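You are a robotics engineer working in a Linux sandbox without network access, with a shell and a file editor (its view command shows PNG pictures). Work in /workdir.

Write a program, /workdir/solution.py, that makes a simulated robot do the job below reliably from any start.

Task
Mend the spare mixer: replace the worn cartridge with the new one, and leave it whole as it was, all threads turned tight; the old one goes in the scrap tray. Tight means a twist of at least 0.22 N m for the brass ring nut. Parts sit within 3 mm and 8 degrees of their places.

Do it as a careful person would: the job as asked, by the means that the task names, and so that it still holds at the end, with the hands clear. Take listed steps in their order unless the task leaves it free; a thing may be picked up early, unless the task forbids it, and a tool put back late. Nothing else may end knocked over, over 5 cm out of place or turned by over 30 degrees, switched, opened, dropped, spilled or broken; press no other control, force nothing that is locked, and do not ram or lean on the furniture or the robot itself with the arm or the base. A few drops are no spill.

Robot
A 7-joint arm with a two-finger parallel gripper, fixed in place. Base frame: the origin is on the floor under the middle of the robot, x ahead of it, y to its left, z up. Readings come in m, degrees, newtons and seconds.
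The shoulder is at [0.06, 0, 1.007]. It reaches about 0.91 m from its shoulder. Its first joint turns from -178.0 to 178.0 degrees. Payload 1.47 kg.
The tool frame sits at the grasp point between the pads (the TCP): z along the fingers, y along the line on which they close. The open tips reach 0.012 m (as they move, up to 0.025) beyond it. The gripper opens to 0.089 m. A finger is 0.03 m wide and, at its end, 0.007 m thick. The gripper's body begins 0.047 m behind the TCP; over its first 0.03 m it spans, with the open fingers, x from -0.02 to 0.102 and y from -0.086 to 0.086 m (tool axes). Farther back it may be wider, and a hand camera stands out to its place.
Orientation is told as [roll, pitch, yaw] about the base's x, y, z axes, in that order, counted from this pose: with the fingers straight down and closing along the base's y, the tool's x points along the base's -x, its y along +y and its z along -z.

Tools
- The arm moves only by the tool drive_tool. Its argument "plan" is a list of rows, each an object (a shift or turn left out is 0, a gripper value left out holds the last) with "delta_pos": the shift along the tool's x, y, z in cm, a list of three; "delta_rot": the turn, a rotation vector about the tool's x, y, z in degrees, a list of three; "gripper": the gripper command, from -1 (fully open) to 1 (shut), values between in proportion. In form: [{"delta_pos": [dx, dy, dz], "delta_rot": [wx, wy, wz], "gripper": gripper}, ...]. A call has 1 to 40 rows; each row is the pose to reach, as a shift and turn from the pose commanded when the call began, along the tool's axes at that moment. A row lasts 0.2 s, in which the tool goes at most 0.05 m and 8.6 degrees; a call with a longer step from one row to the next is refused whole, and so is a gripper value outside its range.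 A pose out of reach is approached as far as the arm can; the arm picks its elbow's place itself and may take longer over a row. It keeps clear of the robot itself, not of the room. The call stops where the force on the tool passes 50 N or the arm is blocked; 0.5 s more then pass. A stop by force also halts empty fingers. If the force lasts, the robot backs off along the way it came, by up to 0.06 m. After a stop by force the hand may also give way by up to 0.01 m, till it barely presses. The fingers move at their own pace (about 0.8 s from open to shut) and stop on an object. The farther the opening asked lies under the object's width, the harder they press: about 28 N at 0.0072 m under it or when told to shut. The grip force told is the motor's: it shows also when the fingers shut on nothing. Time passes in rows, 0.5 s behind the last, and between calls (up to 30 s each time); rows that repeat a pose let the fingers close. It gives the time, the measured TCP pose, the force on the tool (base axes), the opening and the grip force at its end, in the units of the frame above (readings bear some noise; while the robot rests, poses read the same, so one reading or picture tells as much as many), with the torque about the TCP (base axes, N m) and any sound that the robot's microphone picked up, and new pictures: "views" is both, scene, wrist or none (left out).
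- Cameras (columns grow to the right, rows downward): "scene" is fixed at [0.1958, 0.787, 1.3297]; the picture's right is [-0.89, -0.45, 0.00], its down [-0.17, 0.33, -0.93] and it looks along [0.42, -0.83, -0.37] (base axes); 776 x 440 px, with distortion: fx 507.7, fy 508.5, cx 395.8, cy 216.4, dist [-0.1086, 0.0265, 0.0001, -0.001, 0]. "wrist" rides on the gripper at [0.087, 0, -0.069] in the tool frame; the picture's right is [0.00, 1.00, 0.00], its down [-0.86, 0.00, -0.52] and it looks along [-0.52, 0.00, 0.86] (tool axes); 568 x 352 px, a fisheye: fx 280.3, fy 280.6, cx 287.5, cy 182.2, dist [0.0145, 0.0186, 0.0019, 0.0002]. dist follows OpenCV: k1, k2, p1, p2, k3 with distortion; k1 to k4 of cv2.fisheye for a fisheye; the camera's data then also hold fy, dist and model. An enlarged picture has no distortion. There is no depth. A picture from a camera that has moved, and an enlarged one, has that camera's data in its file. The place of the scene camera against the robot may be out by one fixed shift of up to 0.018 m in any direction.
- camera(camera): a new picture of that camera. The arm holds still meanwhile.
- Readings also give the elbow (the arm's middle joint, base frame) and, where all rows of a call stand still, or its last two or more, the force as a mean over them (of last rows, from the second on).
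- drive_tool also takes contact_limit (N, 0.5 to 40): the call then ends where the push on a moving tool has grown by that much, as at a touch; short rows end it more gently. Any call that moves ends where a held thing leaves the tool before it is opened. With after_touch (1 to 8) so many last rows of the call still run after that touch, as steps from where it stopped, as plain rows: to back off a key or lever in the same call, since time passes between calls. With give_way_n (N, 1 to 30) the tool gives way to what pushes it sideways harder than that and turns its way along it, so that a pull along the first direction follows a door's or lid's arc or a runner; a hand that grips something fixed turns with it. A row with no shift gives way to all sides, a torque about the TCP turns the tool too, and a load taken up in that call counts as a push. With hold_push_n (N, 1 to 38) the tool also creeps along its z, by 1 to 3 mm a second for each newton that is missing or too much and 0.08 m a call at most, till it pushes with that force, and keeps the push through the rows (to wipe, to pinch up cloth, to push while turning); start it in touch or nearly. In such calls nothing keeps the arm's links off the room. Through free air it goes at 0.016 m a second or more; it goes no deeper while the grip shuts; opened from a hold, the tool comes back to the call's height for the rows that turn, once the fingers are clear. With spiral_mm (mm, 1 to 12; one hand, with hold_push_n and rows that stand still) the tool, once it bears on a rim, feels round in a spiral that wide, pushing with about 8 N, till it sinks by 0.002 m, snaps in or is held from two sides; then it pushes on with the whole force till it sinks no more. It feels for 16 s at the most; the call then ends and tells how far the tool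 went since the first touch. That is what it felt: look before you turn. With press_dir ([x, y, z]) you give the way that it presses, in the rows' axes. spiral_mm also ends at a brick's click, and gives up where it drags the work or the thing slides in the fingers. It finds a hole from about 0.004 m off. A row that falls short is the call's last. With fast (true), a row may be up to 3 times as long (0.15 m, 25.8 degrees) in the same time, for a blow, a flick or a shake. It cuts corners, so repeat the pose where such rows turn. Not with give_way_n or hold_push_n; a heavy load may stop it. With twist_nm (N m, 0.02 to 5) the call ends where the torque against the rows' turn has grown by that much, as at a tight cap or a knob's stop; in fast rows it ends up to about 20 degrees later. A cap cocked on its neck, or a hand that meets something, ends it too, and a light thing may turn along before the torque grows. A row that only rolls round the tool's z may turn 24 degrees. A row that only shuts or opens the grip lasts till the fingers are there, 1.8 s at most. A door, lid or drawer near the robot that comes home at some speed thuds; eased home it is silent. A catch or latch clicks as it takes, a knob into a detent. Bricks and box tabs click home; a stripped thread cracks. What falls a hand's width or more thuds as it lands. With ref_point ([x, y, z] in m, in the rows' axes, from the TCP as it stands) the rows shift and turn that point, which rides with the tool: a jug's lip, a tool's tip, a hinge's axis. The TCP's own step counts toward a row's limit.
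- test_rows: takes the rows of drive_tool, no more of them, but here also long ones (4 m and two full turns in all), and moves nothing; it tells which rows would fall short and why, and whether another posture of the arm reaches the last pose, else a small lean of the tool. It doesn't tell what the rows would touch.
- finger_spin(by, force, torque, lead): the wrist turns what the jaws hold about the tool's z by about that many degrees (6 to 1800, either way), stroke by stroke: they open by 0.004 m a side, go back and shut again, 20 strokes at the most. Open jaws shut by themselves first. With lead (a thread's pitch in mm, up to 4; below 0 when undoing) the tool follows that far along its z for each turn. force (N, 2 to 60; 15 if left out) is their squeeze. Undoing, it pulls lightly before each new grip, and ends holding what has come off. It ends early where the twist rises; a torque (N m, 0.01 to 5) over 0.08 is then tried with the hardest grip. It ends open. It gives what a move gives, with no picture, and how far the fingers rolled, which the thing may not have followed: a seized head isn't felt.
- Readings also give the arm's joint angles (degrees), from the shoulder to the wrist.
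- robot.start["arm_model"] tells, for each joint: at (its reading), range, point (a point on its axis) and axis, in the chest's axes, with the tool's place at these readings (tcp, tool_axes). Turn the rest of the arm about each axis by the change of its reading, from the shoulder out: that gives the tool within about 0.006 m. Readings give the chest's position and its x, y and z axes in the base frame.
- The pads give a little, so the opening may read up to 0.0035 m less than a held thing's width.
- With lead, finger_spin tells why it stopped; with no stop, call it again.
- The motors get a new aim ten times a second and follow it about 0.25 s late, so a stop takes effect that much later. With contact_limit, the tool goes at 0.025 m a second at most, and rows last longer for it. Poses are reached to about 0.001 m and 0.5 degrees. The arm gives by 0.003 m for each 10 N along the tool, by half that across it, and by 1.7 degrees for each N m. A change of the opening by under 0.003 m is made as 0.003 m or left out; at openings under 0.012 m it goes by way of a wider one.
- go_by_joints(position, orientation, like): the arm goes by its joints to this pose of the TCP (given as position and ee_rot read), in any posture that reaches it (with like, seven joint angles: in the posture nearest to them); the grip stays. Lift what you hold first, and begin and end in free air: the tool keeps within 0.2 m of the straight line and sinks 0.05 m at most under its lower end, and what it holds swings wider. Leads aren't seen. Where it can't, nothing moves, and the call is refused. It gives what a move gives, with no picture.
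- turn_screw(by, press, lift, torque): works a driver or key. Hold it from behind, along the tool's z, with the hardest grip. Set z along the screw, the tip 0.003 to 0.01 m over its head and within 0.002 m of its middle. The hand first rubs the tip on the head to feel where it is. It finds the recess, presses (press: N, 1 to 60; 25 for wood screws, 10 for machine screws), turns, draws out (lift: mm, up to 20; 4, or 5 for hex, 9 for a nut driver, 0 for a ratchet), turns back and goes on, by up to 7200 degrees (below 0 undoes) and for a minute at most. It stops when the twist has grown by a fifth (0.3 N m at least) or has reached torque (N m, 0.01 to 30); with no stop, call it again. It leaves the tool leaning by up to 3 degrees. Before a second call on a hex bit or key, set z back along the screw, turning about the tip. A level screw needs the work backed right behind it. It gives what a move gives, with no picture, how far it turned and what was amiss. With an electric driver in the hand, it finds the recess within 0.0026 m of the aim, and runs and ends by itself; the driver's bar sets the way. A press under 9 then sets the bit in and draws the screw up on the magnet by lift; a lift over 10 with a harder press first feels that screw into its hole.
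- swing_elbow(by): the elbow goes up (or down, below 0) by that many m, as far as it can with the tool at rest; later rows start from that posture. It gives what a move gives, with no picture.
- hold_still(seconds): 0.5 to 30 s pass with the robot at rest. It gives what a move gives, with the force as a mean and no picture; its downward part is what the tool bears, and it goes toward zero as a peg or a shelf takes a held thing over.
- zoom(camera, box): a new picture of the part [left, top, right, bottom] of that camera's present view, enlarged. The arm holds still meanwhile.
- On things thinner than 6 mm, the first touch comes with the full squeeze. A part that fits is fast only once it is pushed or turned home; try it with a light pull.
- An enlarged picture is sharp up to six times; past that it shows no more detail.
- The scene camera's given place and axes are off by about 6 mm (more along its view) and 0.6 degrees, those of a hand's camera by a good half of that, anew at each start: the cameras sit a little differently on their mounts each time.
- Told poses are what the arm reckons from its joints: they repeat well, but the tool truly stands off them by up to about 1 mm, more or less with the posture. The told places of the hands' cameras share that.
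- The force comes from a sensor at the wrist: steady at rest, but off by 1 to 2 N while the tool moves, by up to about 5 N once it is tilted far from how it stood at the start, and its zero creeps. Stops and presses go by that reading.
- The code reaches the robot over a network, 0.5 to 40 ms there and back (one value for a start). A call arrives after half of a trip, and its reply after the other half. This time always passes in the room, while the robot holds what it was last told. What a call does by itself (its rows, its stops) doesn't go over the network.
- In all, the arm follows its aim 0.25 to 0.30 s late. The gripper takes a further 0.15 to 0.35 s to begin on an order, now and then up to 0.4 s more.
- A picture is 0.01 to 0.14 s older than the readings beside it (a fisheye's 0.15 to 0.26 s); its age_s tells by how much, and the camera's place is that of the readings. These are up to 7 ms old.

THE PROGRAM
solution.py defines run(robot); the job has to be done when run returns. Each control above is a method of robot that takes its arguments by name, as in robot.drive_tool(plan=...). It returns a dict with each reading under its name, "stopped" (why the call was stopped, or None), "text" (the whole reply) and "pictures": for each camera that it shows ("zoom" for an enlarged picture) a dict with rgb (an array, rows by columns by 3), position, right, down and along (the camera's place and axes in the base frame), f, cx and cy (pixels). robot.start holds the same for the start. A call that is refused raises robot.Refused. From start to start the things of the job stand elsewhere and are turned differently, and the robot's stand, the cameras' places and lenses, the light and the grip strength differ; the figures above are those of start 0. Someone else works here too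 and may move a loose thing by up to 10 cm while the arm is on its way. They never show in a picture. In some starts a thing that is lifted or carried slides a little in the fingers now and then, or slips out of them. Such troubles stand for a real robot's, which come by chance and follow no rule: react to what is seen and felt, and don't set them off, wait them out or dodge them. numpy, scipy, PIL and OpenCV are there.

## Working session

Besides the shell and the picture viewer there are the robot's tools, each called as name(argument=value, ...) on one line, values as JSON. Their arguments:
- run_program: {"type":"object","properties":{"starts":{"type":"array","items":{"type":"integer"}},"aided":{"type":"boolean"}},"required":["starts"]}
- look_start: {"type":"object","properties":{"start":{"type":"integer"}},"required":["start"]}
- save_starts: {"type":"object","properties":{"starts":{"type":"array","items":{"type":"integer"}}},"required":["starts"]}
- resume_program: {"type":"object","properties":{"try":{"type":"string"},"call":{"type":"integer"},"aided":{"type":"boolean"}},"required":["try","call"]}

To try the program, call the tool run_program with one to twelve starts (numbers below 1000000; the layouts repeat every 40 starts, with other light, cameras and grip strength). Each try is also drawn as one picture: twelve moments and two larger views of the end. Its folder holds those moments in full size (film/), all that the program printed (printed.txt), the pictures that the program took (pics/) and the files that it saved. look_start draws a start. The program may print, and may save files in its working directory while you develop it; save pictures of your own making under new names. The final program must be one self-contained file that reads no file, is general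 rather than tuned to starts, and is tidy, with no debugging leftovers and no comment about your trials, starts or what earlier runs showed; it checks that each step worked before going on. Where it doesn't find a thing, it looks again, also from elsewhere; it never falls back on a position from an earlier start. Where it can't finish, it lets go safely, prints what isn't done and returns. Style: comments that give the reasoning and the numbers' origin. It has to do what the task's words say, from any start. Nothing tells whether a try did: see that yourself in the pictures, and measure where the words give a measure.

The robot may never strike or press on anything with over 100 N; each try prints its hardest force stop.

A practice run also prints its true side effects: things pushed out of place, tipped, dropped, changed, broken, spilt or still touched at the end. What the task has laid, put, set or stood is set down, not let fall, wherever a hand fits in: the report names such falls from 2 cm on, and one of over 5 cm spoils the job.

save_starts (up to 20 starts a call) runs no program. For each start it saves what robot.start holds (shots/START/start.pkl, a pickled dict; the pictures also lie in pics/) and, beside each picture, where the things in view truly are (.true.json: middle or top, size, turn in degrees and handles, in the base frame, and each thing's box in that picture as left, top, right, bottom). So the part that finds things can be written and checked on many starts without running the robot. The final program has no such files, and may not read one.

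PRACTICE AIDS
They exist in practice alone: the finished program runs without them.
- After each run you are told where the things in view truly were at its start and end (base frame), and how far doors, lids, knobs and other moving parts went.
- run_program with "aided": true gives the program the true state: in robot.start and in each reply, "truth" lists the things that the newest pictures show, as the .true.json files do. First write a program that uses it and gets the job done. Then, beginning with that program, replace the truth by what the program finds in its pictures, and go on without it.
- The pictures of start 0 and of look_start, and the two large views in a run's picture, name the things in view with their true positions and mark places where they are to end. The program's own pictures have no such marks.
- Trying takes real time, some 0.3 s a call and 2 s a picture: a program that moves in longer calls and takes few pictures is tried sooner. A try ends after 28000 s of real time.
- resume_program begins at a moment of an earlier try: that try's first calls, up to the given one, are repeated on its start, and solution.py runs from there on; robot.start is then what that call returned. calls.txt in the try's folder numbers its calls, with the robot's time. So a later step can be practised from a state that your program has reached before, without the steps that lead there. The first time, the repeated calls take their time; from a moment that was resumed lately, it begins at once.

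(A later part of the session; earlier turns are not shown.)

```bash
cd /workdir && ls && ls dev && cat mk.sh && wc -l dev/*.py
```

```text
__pycache__
dev
mk.sh
old
pics
runs
shots
solution.py
start0
tmp
10_arm.py
20_see.py
22_parts.py
24_map.py
30_eye.py
34_scene.py
36_look.py
40_job.py
dbg.py
e1.py
e2.py
e3.py
e4.py
off.py
vlib.py
#!/bin/bash
# mk.sh [EXPERIMENT] : library + job + debug + experiment -> solution.py
cd /workdir; cat dev/[1-4][0-9]_*.py dev/dbg.py "$@" > solution.py; python -m pyflakes solution.py 2>/dev/null | head; python -m py_compile solution.py
  249 dev/10_arm.py
  260 dev/20_see.py
   13 dev/22_parts.py
   90 dev/24_map.py
   36 dev/30_eye.py
  118 dev/34_scene.py
  246 dev/36_look.py
  237 dev/40_job.py
   30 dev/dbg.py
   11 dev/e1.py
   21 dev/e2.py
    2 dev/e3.py
   13 dev/e4.py
    4 dev/off.py
   19 dev/vlib.py
 1349 total
```

```bash
cd /workdir && cat dev/10_arm.py
```

```text
import math

import cv2
import numpy as np
from scipy.spatial import cKDTree
from scipy.spatial.transform import Rotation

MM = 0.001
UP = np.array([0.0, 0.0, 1.0])
FULL_OPEN = 0.089
SHOULDER = np.array([0.06, 0.0, 1.007])


class Trouble(Exception):
    """A step did not work out."""


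class Dropped(Trouble):
    """What the fingers held has left them."""


def unit(degrees):
    return np.array([math.cos(math.radians(degrees)), math.sin(math.radians(degrees)), 0.0])


def heading(v):
    return math.degrees(math.atan2(v[1], v[0]))


def wrap(degrees, period=360.0):
    return (degrees + period / 2) % period - period / 2


def turned(vector):
    return Rotation.from_rotvec(vector, degrees=True).as_matrix()


def turn_of(matrix):
    return Rotation.from_matrix(matrix).as_rotvec(degrees=True)


def at_height(p, z):
    return np.array([p[0], p[1], z])


class Pose:
    """A frame: its origin p and its axes, the columns of R."""

    def __init__(self, p, R=np.eye(3)):
        self.p, self.R = np.array(p, float), np.array(R, float)

    def __matmul__(self, other):
        return Pose(self.out(other.p), self.R @ other.R)

    def inverse(self):
        return Pose(-self.p @ self.R, self.R.T)

    def out(self, points):
        return np.asarray(points) @ self.R.T + self.p

    def into(self, points):
        return (np.asarray(points) - self.p) @ self.R

    def shifted(self, by):
        return Pose(self.p + by, self.R)

    @property
    def yaw(self):
        return heading(self.R[:, 0])

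    @property
    def tilt(self):
        return math.degrees(math.acos(np.clip(self.R[2, 2], -1, 1)))


def upright(p, yaw=0.0):
    return Pose(p, turned(UP * yaw))


FINGERS_DOWN = np.diag([-1.0, 1.0, -1.0])


def hand_pose(p, yaw, lean=(0.0, 0.0, 0.0)):
    """Fingers down, turned by yaw (the camera is on the side opposite to yaw), then leaned."""
    return Pose(p, turned(lean) @ turned(UP * yaw) @ FINGERS_DOWN)


def yaw_and_lean(pose):
    axis = np.cross(-UP, pose.R[:, 2])
    size = np.linalg.norm(axis)
    lean = axis / max(size, 1e-9) * math.degrees(math.atan2(size, -pose.R[2, 2]))
    return heading((turned(-lean) @ pose.R @ FINGERS_DOWN)[:, 0]), lean


def finger_reach(opening):
    """How far the tips stand beyond the TCP; the fingers swing on an arc."""
    return float(np.interp(opening, [0.0, 0.03, 0.053, 0.07, FULL_OPEN], [0.0242, 0.0245, 0.0223, 0.0185, 0.012]))


def bearing(p):
    return heading(np.asarray(p) - SHOULDER)


def wrist_angle(p, yaw):
    """How far the last joint stands from the middle of its range."""
    return wrap(yaw - bearing(p) + 180)


def leaned_out(p, degrees):
    """The turn that swings the finger tips away from the robot."""
    return np.cross(-UP, unit(bearing(p))) * degrees


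def reaches(hand):
    """The wrist, 0.2975 m behind the TCP, gets 0.7375 m from the shoulder; 3 mm are kept in hand."""
    return np.linalg.norm(hand.out([0, 0, -0.2975]) - SHOULDER) < 0.7345


def within_reach(hand):
    """The same place, with the hand leaned out as far as it takes to get there."""
    for degrees in range(0, 45, 2):
        leaned = Pose(hand.p, turned(leaned_out(hand.p, degrees)) @ hand.R)
        if reaches(leaned):
            return leaned
    raise Trouble("a place is out of reach")


class Arm:
    """Moves in base coordinates. The robot takes steps from its last aim, so that aim is kept here."""

    def __init__(self, robot):
        self.robot = robot
        self.reading = robot.start
        self.aim = self.pose
        self.held_width = None

    @property
    def pose(self):
        turn = Rotation.from_euler("xyz", self.reading["ee_rot"], degrees=True).as_matrix()
        return Pose(self.reading["position"], turn @ FINGERS_DOWN)

    @property
    def opening(self):
        return self.reading["opening"]

    def note(self, reading):
        self.reading = reading
        if self.held_width and ("left the tool" in (reading["stopped"] or "") or self.opening < self.held_width / 2):
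            self.held_width, self.aim = None, self.pose
            raise Dropped("it left the fingers")

    def drive(self, poses, opening=None, **options):
        rows = []
        for pose in poses:
            step = self.aim.inverse() @ pose
            rows.append({"delta_pos": (step.p * 100).tolist(), "delta_rot": turn_of(step.R).tolist()})
        if opening is not None:
            rows[0]["gripper"] = float(np.clip(1 - 2 * opening / FULL_OPEN, -1, 1))
        self.note(self.robot.drive_tool(plan=rows, **options))
        self.aim = poses[-1]
        return self.reading["stopped"]

    @staticmethod
    def line(start, goal, step):
        """Rows from start to goal; the hand turns the way that keeps the last joint off its ends."""
        (yaw0, lean0), (yaw1, lean1) = yaw_and_lean(start), yaw_and_lean(goal)
        sweep = wrist_angle(goal.p, yaw1) - wrist_angle(start.p, yaw0) + wrap(bearing(goal.p) - bearing(start.p))
        count = max(1, math.ceil(np.linalg.norm(goal.p - start.p) / step),
                    math.ceil((abs(sweep) + np.linalg.norm(lean1 - lean0)) / 8))
        return [hand_pose(start.p + (goal.p - start.p) * s, yaw0 + sweep * s, lean0 + (lean1 - lean0) * s)
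                for s in np.arange(1, count + 1) / count]

    def move(self, *goals, opening=None, step=0.04):
        """Straight lines through free air; each corner is repeated, so that it is not cut."""
        poses = []
        for start, goal in zip((self.aim, *goals), goals):
            poses += self.line(start, goal, step) + [goal]
        for first in range(0, len(poses), 40):
            stopped = self.drive(poses[first:first + 40], opening)
            if stopped or np.linalg.norm(self.pose.p - self.aim.p) > 12 * MM:
                self.aim = self.pose
                log(self.reading["text"])  #dbg
                raise Trouble("the arm did not get through (%s)" % (stopped or "out of reach"))

    def swing(self, goal):
        """A free move that also puts the elbow up, clear of the counter."""
        angles = Rotation.from_matrix(goal.R @ FINGERS_DOWN).as_euler("xyz", degrees=True)
        like = [bearing(goal.p), 0, 0, 80, 0, 80, -wrist_angle(goal.p, yaw_and_lean(goal)[0])]
        self.note(self.robot.go_by_joints(position=goal.p.tolist(), orientation=angles.tolist(), like=like))
        self.aim = self.pose
        if np.linalg.norm(self.aim.p - goal.p) > 12 * MM:
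            raise Trouble("the arm did not get through (%s)" % self.reading["stopped"])

    def settle(self, goal):
        """The joints stick by up to 0.7 mm, but alike on a like approach: so come again, aiming off by the miss."""
        run_up = 4 * MM * (unit(bearing(goal.p) + 90) + UP * 0.5)
        aim = goal
        self.move(aim.shifted(run_up))
        for gain in (1.0, 0.6, 0.6, 0.6, 0.6):
            self.drive([aim.shifted(run_up), aim.shifted(run_up), aim, aim])
            miss, askew = goal.p - self.pose.p, turn_of(goal.R @ self.pose.R.T)
            if np.linalg.norm(miss[:2]) < 0.3 * MM and abs(miss[2]) < MM and np.linalg.norm(askew) < 0.5:
                break
            aim = Pose(aim.p + miss * gain, turned(askew * gain) @ aim.R)
        log("  settle", np.round(miss * 1000, 1), np.round(askew, 1))  #dbg

    def feel(self, depth, limit=3.0, step=0.004):
        """Goes down by `depth` (up, below 0) or until it is held back by `limit` newtons. Tells whether it was."""
        start = self.aim
        count = min(40, math.ceil(abs(depth) / step))
        stopped = self.drive([start.shifted(-UP * depth * (i + 1) / count) for i in range(count)], contact_limit=limit)
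        if stopped:
            self.aim = Pose(at_height(start.p, self.pose.p[2]), start.R)
        return bool(stopped)

    def push(self, force, rows=8, **options):
        self.drive([self.aim] * rows, hold_push_n=force, press_dir=(-UP @ self.aim.R).tolist(), **options)
        self.aim = self.pose

    def rest(self):
        self.note(self.robot.hold_still(seconds=0.6))

    def rise(self, by, step=0.03):
        self.move(within_reach(self.aim.shifted(UP * by)), step=step)

    def open(self, opening):
        self.held_width = None
        self.drive([self.aim], opening)

    def shut_on(self, width):
        """The pads' give may take 3.5 mm off the opening, and a cartridge's rib may add 3 mm."""
        self.drive([self.aim], 0.0)
        if abs(self.opening - width) > 4.5 * MM:
            raise Trouble("the fingers shut to %.0f mm, not on %.0f mm" % (self.opening / MM, width / MM))
        self.held_width = width

    def roll(self, by, pitch=0.0, step=20.0, **options):
        """Turns about the vertical, anticlockwise from above, along a thread of that pitch."""
        start = self.aim
        count = math.ceil(abs(by) / step)

        def along(angle):
            return Pose(start.p + UP * pitch * angle / 360, turned(UP * angle) @ start.R)

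        stopped = self.drive([along(by * (i + 1) / count) for i in range(count)], **options)
        if stopped:
            by = by / 2 + wrap(self.pose.yaw - start.yaw - by / 2)
            self.aim = along(by)
        return by, stopped
```

```bash
cd /workdir && cat dev/20_see.py dev/22_parts.py
```

```text
class View:
    """One picture of the wrist camera."""

    def __init__(self, picture, hand, opening, eye):
        self.hand, self.opening, self.eye = hand, opening, eye
        self.rgb = np.asarray(picture["rgb"], np.float32)
        self.focal = np.array([picture["f"], picture.get("fy", picture["f"])])
        self.centre = np.array([picture["cx"], picture["cy"]])
        self.fisheye = picture["dist"] if picture.get("model") == "fisheye" else None
        self.clear = self.clear_of_fingers()
        self.edge_maps = {}

    @property
    def camera(self):
        return self.hand @ self.eye.mount

    def project(self, points):
        v = self.camera.into(points)
        if self.fisheye is None:
            return v[..., :2] / np.maximum(v[..., 2:], 1e-4) * self.focal + self.centre
        off = np.hypot(v[..., :1], v[..., 1:2]) + 1e-9
        angle = np.arctan2(off, v[..., 2:])
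        angle = angle * (1 + sum(k * angle ** (2 * i + 2) for i, k in enumerate(self.fisheye)))
        return v[..., :2] / off * angle * self.focal + self.centre

    def shows(self, points):
        return lookup(self.clear, self.project(points)) > 0.99

    def clear_of_fingers(self):
        """The fingers are 30 mm wide and thicken from the tip up; the margin is the doubt in the camera's place."""
        clear = np.zeros(self.rgb.shape[:2], np.float32)
        clear[3:-3, 3:-3] = 1
        margin = self.eye.doubt
        tip = finger_reach(self.opening) + margin
        for side in (-1, 1):
            corners = [(x * (15 * MM + margin), side * (self.opening / 2 + across), tip - up) for x in (-1, 1)
                       for up in np.arange(0, 0.071, 0.01) for across in (-margin, 8 * MM + 0.4 * up + margin)]
            cv2.fillConvexPoly(clear, cv2.convexHull(self.project(self.hand.out(corners)).astype(np.int32)), 0)
        return clear

    def pixel_size(self, point):
        """The length that one pixel spans at that point."""
        around = self.project(point + MM * np.array([[0, 0, 0], self.camera.R[:, 0]]))
        return MM / max(np.linalg.norm(around[1] - around[0]), 1e-3)

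    def edges(self, width):
        """Thin edges spread over about `width` pixels, as (cos, sin) of twice their direction."""
        level = max(0, round(2 * math.log2(max(width, 1.0))))
        if level not in self.edge_maps:
            width = 2 ** (level / 2)
            smooth = min(2.0, max(0.8, width / 2))
            image = cv2.GaussianBlur(np.log(self.rgb + 20), (0, 0), smooth)
            gx, gy = (cv2.Sobel(image, -1, *order) for order in ((1, 0), (0, 1)))
            cos2, sin2 = (gx * gx - gy * gy).sum(2), 2 * (gx * gy).sum(2)
            size = np.hypot(cos2, sin2) + 1e-12
            strength = np.sqrt(size)
            angle = np.arctan2(sin2, cos2) / 2
            nx, ny = np.cos(angle), np.sin(angle)
            y, x = np.indices(size.shape, np.float32)
            ridge = np.ones(size.shape, bool)
            for side in (-1, 1):
                ridge &= strength >= cv2.remap(strength, x + side * nx, y + side * ny, cv2.INTER_LINEAR,
                                               borderMode=cv2.BORDER_REPLICATE)
            grain = max(np.percentile(strength, 35), 0.02 / smooth)
            weight = ridge * np.clip((strength / grain - 2) / 4, 0, 1) / size
            weight *= np.maximum(abs(nx), abs(ny)) ** -1
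            maps = np.dstack([cos2 * weight, sin2 * weight]).astype(np.float32)
            self.edge_maps[level] = cv2.GaussianBlur(maps, (0, 0), width) * (2.5 * width), width
        return self.edge_maps[level]

    def support(self, pixels, normals, width):
        """How well the picture shows an edge across each normal at each pixel: -1 to 1."""
        found = lookup(self.edges(width)[0], pixels)
        nx, ny = normals[..., 0], normals[..., 1]
        return found[..., 0] * (nx * nx - ny * ny) + found[..., 1] * (2 * nx * ny)


def lookup(image, pixels):
    grid = pixels.reshape(-1, pixels.shape[-2], 2).astype(np.float32)
    return cv2.remap(image, grid, None, cv2.INTER_LINEAR).reshape(pixels.shape[:-1] + image.shape[2:])


class Shape:
    """A thing as turned outlines (radius, height), boxes and marks; given in mm."""

    CELL = 0.1 * MM

    def __init__(self, outlines=(), boxes=(), cuts=(), plain=(), marks=(), spacing=1.2):
        self.boxes, self.cuts, self.plain = (np.reshape(b, (-1, 3, 2)) * MM for b in (boxes, cuts, plain))
        self.spacing = spacing * MM
        self.section = np.zeros((1900, 320), np.uint8)
        rings, self.walls = [np.array(m) * MM for m in marks], []
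        for outline in (np.array(o) * MM for o in outlines):
            cv2.fillPoly(self.section, [np.round(outline / self.CELL).astype(np.int32)], 1)
            rings += [(0, 0, z, r) for r, z in outline if r > 0]
            self.walls += [(a, b) for a, b in zip(outline, outline[1:])
                           if b[1] - a[1] > 2 * MM + 3 * abs(b[0] - a[0]) and a[0] > 0]
        self.section = cv2.erode(self.section, np.ones((5, 5), np.uint8)).astype(bool)
        points, tangents = [np.zeros((0, 3))], [np.zeros((0, 3))]
        for x, y, z, r in rings:
            a = np.linspace(0, 2 * np.pi, int(2 * np.pi * r / self.spacing), endpoint=False)
            ring = np.stack([x + r * np.cos(a), y + r * np.sin(a), z + 0 * a], 1)
            keep = ~self.within(self.cuts, ring, 0)
            points.append(ring[keep])
            tangents.append(np.stack([-np.sin(a), np.cos(a), 0 * a], 1)[keep])
        for index, box in enumerate(np.concatenate([self.boxes, self.cuts])):
            corners = np.array(np.meshgrid(*box)).reshape(3, -1).T
            for a in corners:
                for b in corners:
                    if np.count_nonzero(b - a) == 1 and (b - a).sum() > 0:
                        line, along = self.line(a, b, 0.5)
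                        points.append(line)
                        tangents.append(along)
        self.points, self.tangents = np.concatenate(points), np.concatenate(tangents)
        inner = [np.array(np.meshgrid(*np.linspace(*box.T, 9).T)).reshape(3, -1).T for box in self.plain]
        self.bulk = np.concatenate([self.points[::4]] + inner)

    def line(self, a, b, density=1.0):
        length = np.linalg.norm(b - a)
        count = int(np.clip(length / (self.spacing * density), 1, 60))
        steps = (np.arange(count)[:, None] + 0.5) / count
        return a + (b - a) * steps, np.tile((b - a) / length, (count, 1))

    @staticmethod
    def within(boxes, points, shrink):
        hit = np.zeros(points.shape[:-1], bool)
        for box in boxes:
            hit |= np.all((points > box[:, 0] + shrink) & (points < box[:, 1] - shrink), axis=-1)
        return hit

    def solid(self, points):
        r = (np.hypot(points[..., 0], points[..., 1]) / self.CELL + 0.5).astype(int)
        z = np.floor(points[..., 2] / self.CELL + 0.5).astype(int)
        rows, columns = self.section.shape
        hit = self.section[np.clip(z, 0, rows - 1), np.minimum(r, columns - 1)] & (z > 0)
        hit &= ~self.within(self.cuts, points, -0.2 * MM)
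        return hit | self.within(self.boxes, points, 0.2 * MM) | self.within(self.plain, points, 0)

    def edges(self, eye):
        """Its creases, and the outlines of its round walls as seen from `eye`."""
        points, tangents = [self.points], [self.tangents]
        for (r0, z0), (r1, z1) in self.walls:
            far = math.hypot(eye[0], eye[1])
            if far > r0:
                for side in (-1, 1):
                    way = unit(heading(eye) + side * math.degrees(math.acos(r0 / far)))
                    line, along = self.line(way * r0 + UP * z0, way * r1 + UP * z1)
                    points.append(line)
                    tangents.append(along)
        return np.concatenate(points), np.concatenate(tangents)


SIGHT_STEPS = np.concatenate([np.arange(0.5, 6, 0.7), np.arange(6, 50, 1.8), np.arange(50, 150, 4)]) * MM


def hidden(points, eye, solids):
    """Which points the solids, given as (shape, pose), hide from the eye."""
    way = eye - points
    far = np.linalg.norm(way, axis=1, keepdims=True)
    sight = points[:, None] + (way / far)[:, None] * np.minimum(SIGHT_STEPS, far)[..., None]
    blocked = np.zeros(len(points), bool)
    for shape, pose in solids:
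        blocked |= shape.solid(pose.into(sight)).any(1)
    return blocked


def visible_edges(view, thing, pose, others=(), most=5000):
    """The edges of a thing, a list of (shape, height), that the view shows; in the thing's frame."""
    eye = pose.into(view.camera.p)
    parts = [shape.edges(eye - UP * height) for shape, height in thing]
    points = np.concatenate([p + UP * height for (p, _), (_, height) in zip(parts, thing)])
    tangents = np.concatenate([t for _, t in parts])
    world = pose.out(points)
    keep = view.shows(world)
    keep[keep] = np.arange(keep.sum()) % math.ceil((keep.sum() + 1) / most) == 0
    solids = [(shape, pose @ Pose(UP * height)) for shape, height in thing] + list(others)
    keep[keep] = ~hidden(world[keep], view.camera.p, solids)
    return points[keep], tangents[keep]


def image_edges(view, points, tangents):
    pixels = view.project(points)
    along = view.project(points + 0.2 * MM * tangents) - pixels
    return pixels, along[..., ::-1] * [1, -1] / (np.linalg.norm(along, axis=-1, keepdims=True) + 1e-9)


def fit(views, thing, pose, slack, start=1.5 * MM, frame=np.eye(3), others=(), mount_slack=(0,) * 6):
    """Pulls the thing's edges onto those of the pictures, from coarse to fine. `slack` tells how far it is
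    likely to be off along and about the frame's axes (mm, degrees; 0 holds it fast), `mount_slack` the same
    for the camera on the hand. Returns its pose and the share of its edges that the pictures show."""
    slack = np.array([*slack, *mount_slack], float) * np.tile(np.repeat([MM, math.pi / 180], 3), 2)
    free = slack > 0
    eye, strayed, width = views[0].eye, np.zeros(12), start
    while True:
        seen = [(view, *visible_edges(view, thing, pose, others)) for view in views]
        seen = [s for s in seen if len(s[1]) >= 30]
        if not seen:
            return pose, 0.0
        finest = max(0.12 * MM, min(view.pixel_size(pose.out(points.mean(0))) for view, points, _ in seen))
        for _ in range(6):
            stiffness = np.diag(slack[free] ** -2.0)
            pull = -stiffness @ strayed[free]
            support = []
            for view, points, tangents in seen:
                world = pose.out(points)
                pixels, normals = image_edges(view, world, tangents @ pose.R.T)
                spread = view.edges(width / view.pixel_size(world.mean(0)))[1]
                before, here, after = (np.maximum(view.support(pixels + normals * spread * s, normals, spread), 0)
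                                       for s in (-0.5, 0, 0.5))
                shift = np.stack([((view.project(world + 0.1 * MM * axis) - pixels) * normals).sum(1)
                                  for axis in np.eye(3)], 1) / (0.1 * MM)
                effect = np.hstack([shift @ frame, np.cross(world - pose.p, shift) @ frame, -shift @ view.hand.R,
                                    -np.cross(world - view.camera.p, shift) @ view.hand.R])[:, free]
                trust = 0.1 / spread ** 2 / np.maximum(here, 1)
                stiffness = stiffness + effect.T @ (effect * (here * trust)[:, None])
                pull = pull + effect.T @ ((after - before) * spread * trust)
                support.append(np.minimum(here, 1))
            step = np.zeros(12)
            step[free] = 1.4 * np.linalg.solve(stiffness, pull)
            strayed += step
            pose = Pose(pose.p + frame @ step[:3], turned(np.degrees(frame @ step[3:6])) @ pose.R)
            eye.mount = Pose(eye.mount.p + step[6:9], turned(np.degrees(step[9:])) @ eye.mount.R)
        if width <= finest * 1.2:
            support = np.concatenate(support)
            return pose, float(support.sum() / (len(support) + 20))
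        width = max(width / 2, finest)


def search(views, thing, poses, reach, frame=np.eye(3), others=()):
    """Slides the thing, in each of these poses, up to `reach` (mm) along each of the frame's axes.
    Returns the best place for each pose as (share of edges found, pose), best first."""
    step = max(max(reach) / 9, 1.2)
    lines = [np.arange(-round(far / step), round(far / step) + 1) * step * MM for far in reach]
    shifts = np.stack(np.meshgrid(*lines), -1).reshape(-1, 3)
    found = []
    for pose in poses:
        total, count = np.zeros(len(shifts)), 0
        for view in views:
            points, tangents = visible_edges(view, thing, pose, others, most=350)
            if len(points) < 20:
                continue
            world = pose.out(points)
            pixels, normals = image_edges(view, world, tangents @ pose.R.T)
            slopes = np.stack([view.project(world + MM * axis) - pixels for axis in frame.T]) / MM
            width = 0.6 * step * MM / view.pixel_size(world.mean(0))
            total += np.clip(view.support(pixels + np.tensordot(shifts, slopes, 1), normals, width), -1, 1).sum(1)
            count += len(points)
        if count:
            found.append((total.max() / (count + 20), pose.shifted(frame @ shifts[total.argmax()])))
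    return sorted(found, key=lambda f: -f[0])


def match(views, thing, poses, reach, slack, frame=np.eye(3), others=(), tries=1):
    """Searches, then fits the best few finds. Returns the best pose and the share of its edges that show."""
    found = search(views, thing, poses, reach, frame, others)[:tries]
    fits = [fit(views, thing, pose, slack, max(max(reach) / 18, 0.6) * MM, frame, others) for _, pose in found]
    log("    match", [round(float(f[0]), 2) for f in found], [round(f[1], 2) for f in fits])  #dbg
    return max(fits, key=lambda f: f[1], default=(None, 0.0))


CARTRIDGE = Shape([[(0, 0), (14.4, 0), (15, 0.8), (15, 34), (10.5, 34), (10.5, 42.8), (9.3, 44.2), (0, 44.2)]],
                  boxes=[[-4.3, 4.3, -4.3, 4.3, 44, 63.6], [-2.8, 2.8, -18.1, -14.6, 0, 18]])
NUT = Shape([[(20, 0), (23, 0.6), (22.9, 29), (22.2, 30), (12, 30), (11.1, 29), (11.1, 26), (20, 26)]])
DOME = Shape([[(24.4, 0), (26.9, 0), (27, 38), (25, 43), (18.2, 47), (13.3, 47), (12.5, 46), (24.4, 41)]])
LEVER = Shape([[(0, 0), (21, 0.6), (21, 17), (20, 22), (13.2, 26), (0, 26)]],
              boxes=[[18, 88, -7, 7, 17.3, 23.2]], marks=[(0, 4, 26.2, 2.5), (0, -4, 26.2, 2.5)])
BODY = Shape([[(0, 28), (30, 28), (30, 35), (26.9, 36), (26.9, 104), (26.1, 105), (18.9, 105), (18.9, 124.1),
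               (18.3, 125.5), (16.3, 125.5), (15.6, 124.1), (15.6, 105), (0, 105)]],
             boxes=[[-59.5, 109, -59.6, 59.6, 0, 28]], cuts=[[-3.8, 3.8, -19, -15.5, 105, 125.5]],
             plain=[[20, 168, -11, 11, 50, 125]])
TRAY = Shape(boxes=[[-40, 40, -40, 40, 0, 22]], cuts=[[-37, 37, -37, 37, 4, 22]], spacing=3)
```

```bash
cd /workdir && cat dev/24_map.py dev/30_eye.py dev/34_scene.py dev/dbg.py
```

```text
CELL = 3 * MM
CELLS = np.stack(np.meshgrid(np.arange(0.2, 0.95, CELL), np.arange(-0.65, 0.8, CELL), indexing="ij"), -1)


def cell_of(points):
    index = np.round((points[..., :2] - CELLS[0, 0]) / CELL).astype(int)
    return tuple(np.clip(index, 0, np.array(CELLS.shape[:2]) - 1).T)


def level(z):
    return np.dstack([CELLS, np.full(CELLS.shape[:2], z)])


def blur(image, length):
    return cv2.GaussianBlur(image.astype(np.float32), (0, 0), length / CELL)


def plan(view, z, image=None):
    """The picture laid onto the level z, as log colours, and where it is valid."""
    points = level(z)
    image = np.log(cv2.GaussianBlur(view.rgb, (0, 0), 0.7) + 10) if image is None else image
    steep = np.linalg.norm(points - view.camera.p, axis=-1) < 2.2 * (view.camera.p[2] - z)
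    return lookup(image, view.project(points)), view.shows(points) & steep


def counter_height(views):
    """The level on which the views agree best."""
    def agreement(z):
        total, squares, count = 0, 0, 0
        for view in views:
            image, valid = plan(view, z)
            detail = blur(image, 3 * MM) - blur(image, 9 * MM)
            detail *= (valid / (np.linalg.norm(detail, axis=-1) + 0.01))[..., None]
            total, squares, count = total + detail, squares + (detail ** 2).sum(), count + valid
        return ((total ** 2).sum() - squares) / max((count * (count - 1)).sum(), 1)

    rough = max(np.arange(0.7, 1.02, 0.015), key=agreement)
    return max(rough + np.arange(-0.009, 0.01, 0.003), key=agreement)


def peaks(score, apart, count):
    """The cells with the highest values, `apart` from each other."""
    score, found = score.copy(), []
    while len(found) < count and score.max() > 0:
        found.append(np.unravel_index(score.argmax(), score.shape))
        score[np.linalg.norm(CELLS - CELLS[found[-1]], axis=-1) < apart] = 0
    return found


def patches(views, z, tint, size, count=3):
    """Poses of rectangles of that size on the level z that stand out by their tint (weights of log R, G, B)."""
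    shade = np.zeros(CELLS.shape[:2])
    for view in views:
        image, valid = plan(view, z)
        tinted = image @ np.array(tint)
        shade = np.maximum(shade, valid * (1 - abs(tinted - np.median(tinted[valid]) - 1)))
    yaws, contrasts = np.arange(0, 180, 5), []
    line = np.arange(-45, 46) * CELL
    for yaw in yaws:
        inside = upright(np.zeros(3), yaw).into(np.stack(np.meshgrid(line, line, [0], indexing="ij"), -1))[:, :, 0, :2]
        beyond = (abs(inside) - np.array(size) / 2).max(-1)
        core, rim = beyond < 0, (beyond > 0) & (beyond < 15 * MM)
        contrasts.append(cv2.filter2D(shade, -1, core / core.sum() - rim / rim.sum()))
    near = np.linalg.norm(CELLS - SHOULDER[:2], axis=-1) < 0.76
    return [upright(at_height(CELLS[cell], z), yaws[np.argmax(contrasts, 0)[cell]])
            for cell in peaks(np.max(contrasts, 0) * near, max(size), count)]


def disc(radius):
    return cv2.getStructuringElement(cv2.MORPH_ELLIPSE, (2 * round(radius / CELL) + 1,) * 2)


def bare_counter(views, z, around):
    """The cells that show smooth worktop, joined to that which lies round the point `around`."""
    ring = abs(np.linalg.norm(CELLS - around[:2], axis=-1) - 0.13) < 0.02
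    bare = np.zeros(ring.shape, bool)
    for view in views:
        image, valid = plan(view, z)
        slope = np.linalg.norm(np.concatenate(np.gradient(image, axis=(0, 1)), -1), axis=-1)
        smooth = valid & (slope < 0.06)
        if (ring & smooth).sum() < 300:
            continue
        hue = blur(np.diff(image), CELL)
        like = smooth & (np.linalg.norm(hue - np.median(hue[ring & smooth], 0), axis=-1) < 0.1)
        labels = cv2.connectedComponents(cv2.morphologyEx(like.astype(np.uint8), cv2.MORPH_OPEN, disc(9 * MM)))[1]
        sizes = np.bincount(labels[ring], minlength=labels.max() + 1)
        bare |= (sizes > 150)[labels] & (labels > 0)
    return bare


def told_pose(picture):
    axes = np.array([picture["right"], picture["down"], picture["along"]]).T
    return Pose(picture["position"], Rotation.from_matrix(axes).as_matrix())


class Eye:
    """The wrist camera."""

    def __init__(self, arm):
        self.arm = arm
        picture = arm.robot.start.get("pictures", {}).get("wrist") or arm.robot.camera(camera="wrist")["pictures"]["wrist"]
        self.told_mount = self.mount = arm.pose.inverse() @ told_pose(picture)
        self.doubt = 7 * MM
        self.lens = View(picture, Pose(np.zeros(3)), FULL_OPEN, self)

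    def view(self, picture):
        hand = Pose(self.arm.pose.p, told_pose(picture).R @ self.told_mount.R.T)
        keep(picture, hand, self)  #dbg
        return View(picture, hand, self.arm.opening, self)

    def wide(self, rested=False):
        if not rested:
            self.arm.rest()
        return self.view(self.arm.robot.camera(camera="wrist")["pictures"]["wrist"])

    def close(self, point, radius):
        """An enlarged picture of what lies within `radius` of a point."""
        self.arm.rest()
        point = self.arm.pose.into(point)
        size = np.array(self.lens.rgb.shape[1::-1])
        half = np.clip(radius / np.linalg.norm(point - self.mount.p) * self.lens.focal[0], size[0] / 12, size[1] / 2)
        middle = np.clip(self.lens.project(point), half, size - half)
        box = [int(v) for v in (*(middle - half), *(middle + half))]
        return self.view(self.arm.robot.zoom(camera="wrist", box=box)["pictures"]["zoom"])


class Part:
    """A part of the mixer. Lengths in mm over its foot: its top, and where the finger tips end in a grip;
    `seat` is the height of its foot on the mixer, and `turns` are the ways the fingers can take it."""

    def __init__(self, name, shape, top, width, tips, seat, turns):
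        self.name, self.shape, self.turns = name, shape, turns
        self.top, self.width, self.tips, self.seat = (length * MM for length in (top, width, tips, seat))
        self.round = turns is ANY_TURN
        self.thing = [(shape, 0.0)]
        self.pose = None

    @property
    def gap(self):
        """The opening with which the fingers pass it."""
        return self.width + 18 * MM

    def grip(self, turn, pitch=0.0):
        """The hand in the part's frame. A pitched hand sits higher, as a corner of its tips dips."""
        axes = turned(UP * turn) @ turned([0, pitch, 0]) @ FINGERS_DOWN
        tips = UP * (self.tips + 15 * MM * abs(math.sin(math.radians(pitch))))
        return Pose(tips - axes[:, 2] * finger_reach(self.width), axes)


ANY_TURN = range(0, 360, 20)


def clearance(hand, opening, points):
    """The distance from the hand, as boxes round fingers, knuckles and body, to the nearest of the points."""
    points = points[np.linalg.norm(points[:, :2] - hand.p[:2], axis=1) < 0.25]
    local, half = hand.into(points) / MM, opening / 2 / MM
    nearest = 100.0
    for low, high in (((-16, -half - 14, -5), (16, half + 14, 24)), ((-20, -half - 35, -47), (20, half + 35, -5)),
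                      ((-25, -88, -80), (105, 88, -47)), ((-50, -88, -300), (105, 88, -80))):
        outside = np.maximum(np.maximum(low - local, local - high), 0)
        nearest = np.linalg.norm(outside, axis=1).min(initial=nearest)
    return nearest * MM


class Scene:
    """What is known of the things on the counter."""

    def __init__(self):
        self.lever = Part("lever", LEVER, 26, 42, 3.5, 154, (0, 180))
        self.dome = Part("dome", DOME, 47, 54, 5, 105, ANY_TURN)
        self.nut = Part("ring nut", NUT, 30, 46, 5, 113, ANY_TURN)
        self.worn, self.new = (Part(name + " cartridge", CARTRIDGE, 64, 8.8, 45.5, 105, (0, 90, 180, 270))
                               for name in ("worn", "new"))
        self.parts = [self.lever, self.dome, self.nut, self.worn, self.new]
        self.stack = [self.worn, self.nut, self.dome, self.lever]
        self.level = self.mixer = self.tray = None
        self.bare = self.inland = None
        self.clutter = np.zeros((0, 3))

    @property
    def whole(self):
        """The mixer with what sits on it; the dome hides the nut."""
        hidden_nut = self.nut if self.dome in self.stack else None
        return [(BODY, 0.0)] + [(part.shape, part.seat) for part in self.stack if part is not hidden_nut]

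    @property
    def mixer_top(self):
        return max([125.5 * MM] + [part.seat + part.top for part in self.stack])

    def seat(self, part):
        return self.mixer @ Pose(UP * part.seat)

    def solids(self, but=()):
        """The known things as (shape, pose), but for those named."""
        things = [(part.shape, self.seat(part) if part in self.stack else part.pose)
                  for part in self.parts if part not in but]
        things += [(shape, pose) for shape, pose in ((BODY, self.mixer), (TRAY, self.tray)) if shape not in but]
        return [(shape, pose) for shape, pose in things if pose is not None]

    def bulk(self, but=()):
        return np.concatenate([np.zeros((0, 3))] + [pose.out(shape.bulk) for shape, pose in self.solids(but)])

    def merit(self, hand, opening, known):
        """How good a hand pose is: clear of the known things above all, then of the rest, with an easy wrist."""
        wrist = abs(wrist_angle(hand.p, yaw_and_lean(hand)[0]))
        return (4 * min(clearance(hand, opening, known), 0.025) + min(clearance(hand, opening, self.clutter), 0.04)
                - wrist * 0.00004 - max(wrist - 135, 0) * 0.002)

    def chart(self, views):
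        """Maps the bare counter, how far each place is from the counter's edge, and what else stands there."""
        self.bare = bare_counter(views, self.level, self.mixer.out([0.025, 0, 0]))
        broad = cv2.morphologyEx(self.bare.astype(np.uint8), cv2.MORPH_OPEN, disc(30 * MM))
        counter = cv2.fillConvexPoly(np.zeros_like(broad), cv2.convexHull(cv2.findNonZero(broad)), 1)
        self.inland = cv2.distanceTransform(counter, cv2.DIST_L2, 5) * CELL
        taken = cv2.morphologyEx(((self.inland > 0.01) & ~self.bare).astype(np.uint8), cv2.MORPH_OPEN, disc(9 * MM))
        cells = CELLS[::3, ::3][taken[::3, ::3] > 0]
        cells = cells[cKDTree(self.bulk()[:, :2]).query(cells)[0] > 0.04]
        # Their height is not known: they count as tall as a bottle.
        self.clutter = np.concatenate([np.c_[cells, np.full(len(cells), self.level + up)]
                                       for up in np.arange(0.02, 0.25, 0.04)])

    def parking(self, part, held):
        """A pose for the part on bare counter: near the mixer, far from the edge, with room for the hand."""
        known = self.bulk([part])
        places = CELLS[::5, ::5]
        space = np.minimum(cv2.distanceTransform(self.bare.astype(np.uint8), cv2.DIST_L2, 5)[::5, ::5] * CELL,
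                           cKDTree(known[:, :2]).query(places)[0])
        worth = (2 * np.minimum(self.inland[::5, ::5], 0.14) + 2 * np.minimum(space, 0.085)
                 - 0.5 * np.linalg.norm(places - self.mixer.p[:2], axis=-1))
        usable = (space > 0.05) & (abs(np.linalg.norm(places - SHOULDER[:2], axis=-1) - 0.5) < 0.15)
        options = []
        for index in np.argsort(-worth[usable])[:40:4]:
            for yaw in range(0, 360, 30):
                pose = upright(at_height(places[usable][index], self.level), yaw)
                hand = pose @ held.inverse()
                own = pose.out(part.shape.bulk)[:, :2]
                if reaches(hand.shifted(UP * 0.04)) and self.bare[cell_of(own)].mean() > 0.9:
                    apart = min(cKDTree(own).query(known[::3, :2])[0].min(), 0.04)
                    options.append((worth[usable][index] + 2 * self.merit(hand, part.gap, known) + 2 * apart, pose))
        if not options:
            raise Trouble("there is no free place for the " + part.name)
        return max(options, key=lambda option: option[0])[1]


import pickle
_n = [0]
_robot = [None]
def log(*a):
    with open('log.txt', 'a') as f: print(*a, file=f)
def ps(pose): return 'None' if pose is None else '%s yaw %.1f tilt %.1f' % (np.round(pose.p * 1000, 1).tolist(), pose.yaw, pose.tilt)
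def keep(picture, hand, eye):
    _n[0] += 1
    d = {k: picture[k] for k in ('f', 'fy', 'cx', 'cy', 'dist', 'model') if k in picture}
    d.update(png=cv2.imencode('.png', np.asarray(picture['rgb']))[1], hand=(hand.p, hand.R), mount=(eye.mount.p, eye.mount.R), opening=eye.arm.opening, doubt=eye.doubt)
    pickle.dump(d, open('v%03d.pkl' % _n[0], 'wb'))
def show(views, thing, pose, name, others=()):
    for k, view in enumerate(views):
        im = np.clip(view.rgb[:, :, ::-1], 0, 255).astype(np.uint8).copy()
        p, t = visible_edges(view, thing, pose, others)
        if len(p):
            for a in view.project(pose.out(p)): cv2.circle(im, tuple(np.round(a * 16).astype(int).tolist()), 12, (0, 255, 0), -1, cv2.LINE_AA, 4)
        cv2.imwrite('fit_%03d_%s%d.jpg' % (_n[0], name, k), im)
def showmap(scene, views):
    im = np.zeros(CELLS.shape[:2] + (3,))
    for v in views[2::-1]:
        a, ok = plan(v, scene.level); im[ok] = np.exp(a[ok]) - 10
    im[scene.bare] *= [0.7, 1, 0.7]; im[scene.inland == 0] *= 0.6
    im[cell_of(scene.clutter)] = (255, 0, 255); im[cell_of(scene.bulk())] = (0, 255, 255)
    cv2.imwrite('map_%03d.jpg' % _n[0], cv2.resize(np.clip(im, 0, 255).astype(np.uint8)[::-1, ::-1, ::-1], None, fx=2, fy=2))
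def say(arm, tag):
    r = arm.reading
    log('  ', tag, 't', r['clock'], np.round(np.array(r['position']) * 1000, 1).tolist(), 'F', r['force'], 'M', r['torque'], 'o', r['opening'], r.get('grasp_force'), (r['stopped'] or '')[:18], r.get('heard') or '', 'J', [round(a) for a in r['joint angles']])
```

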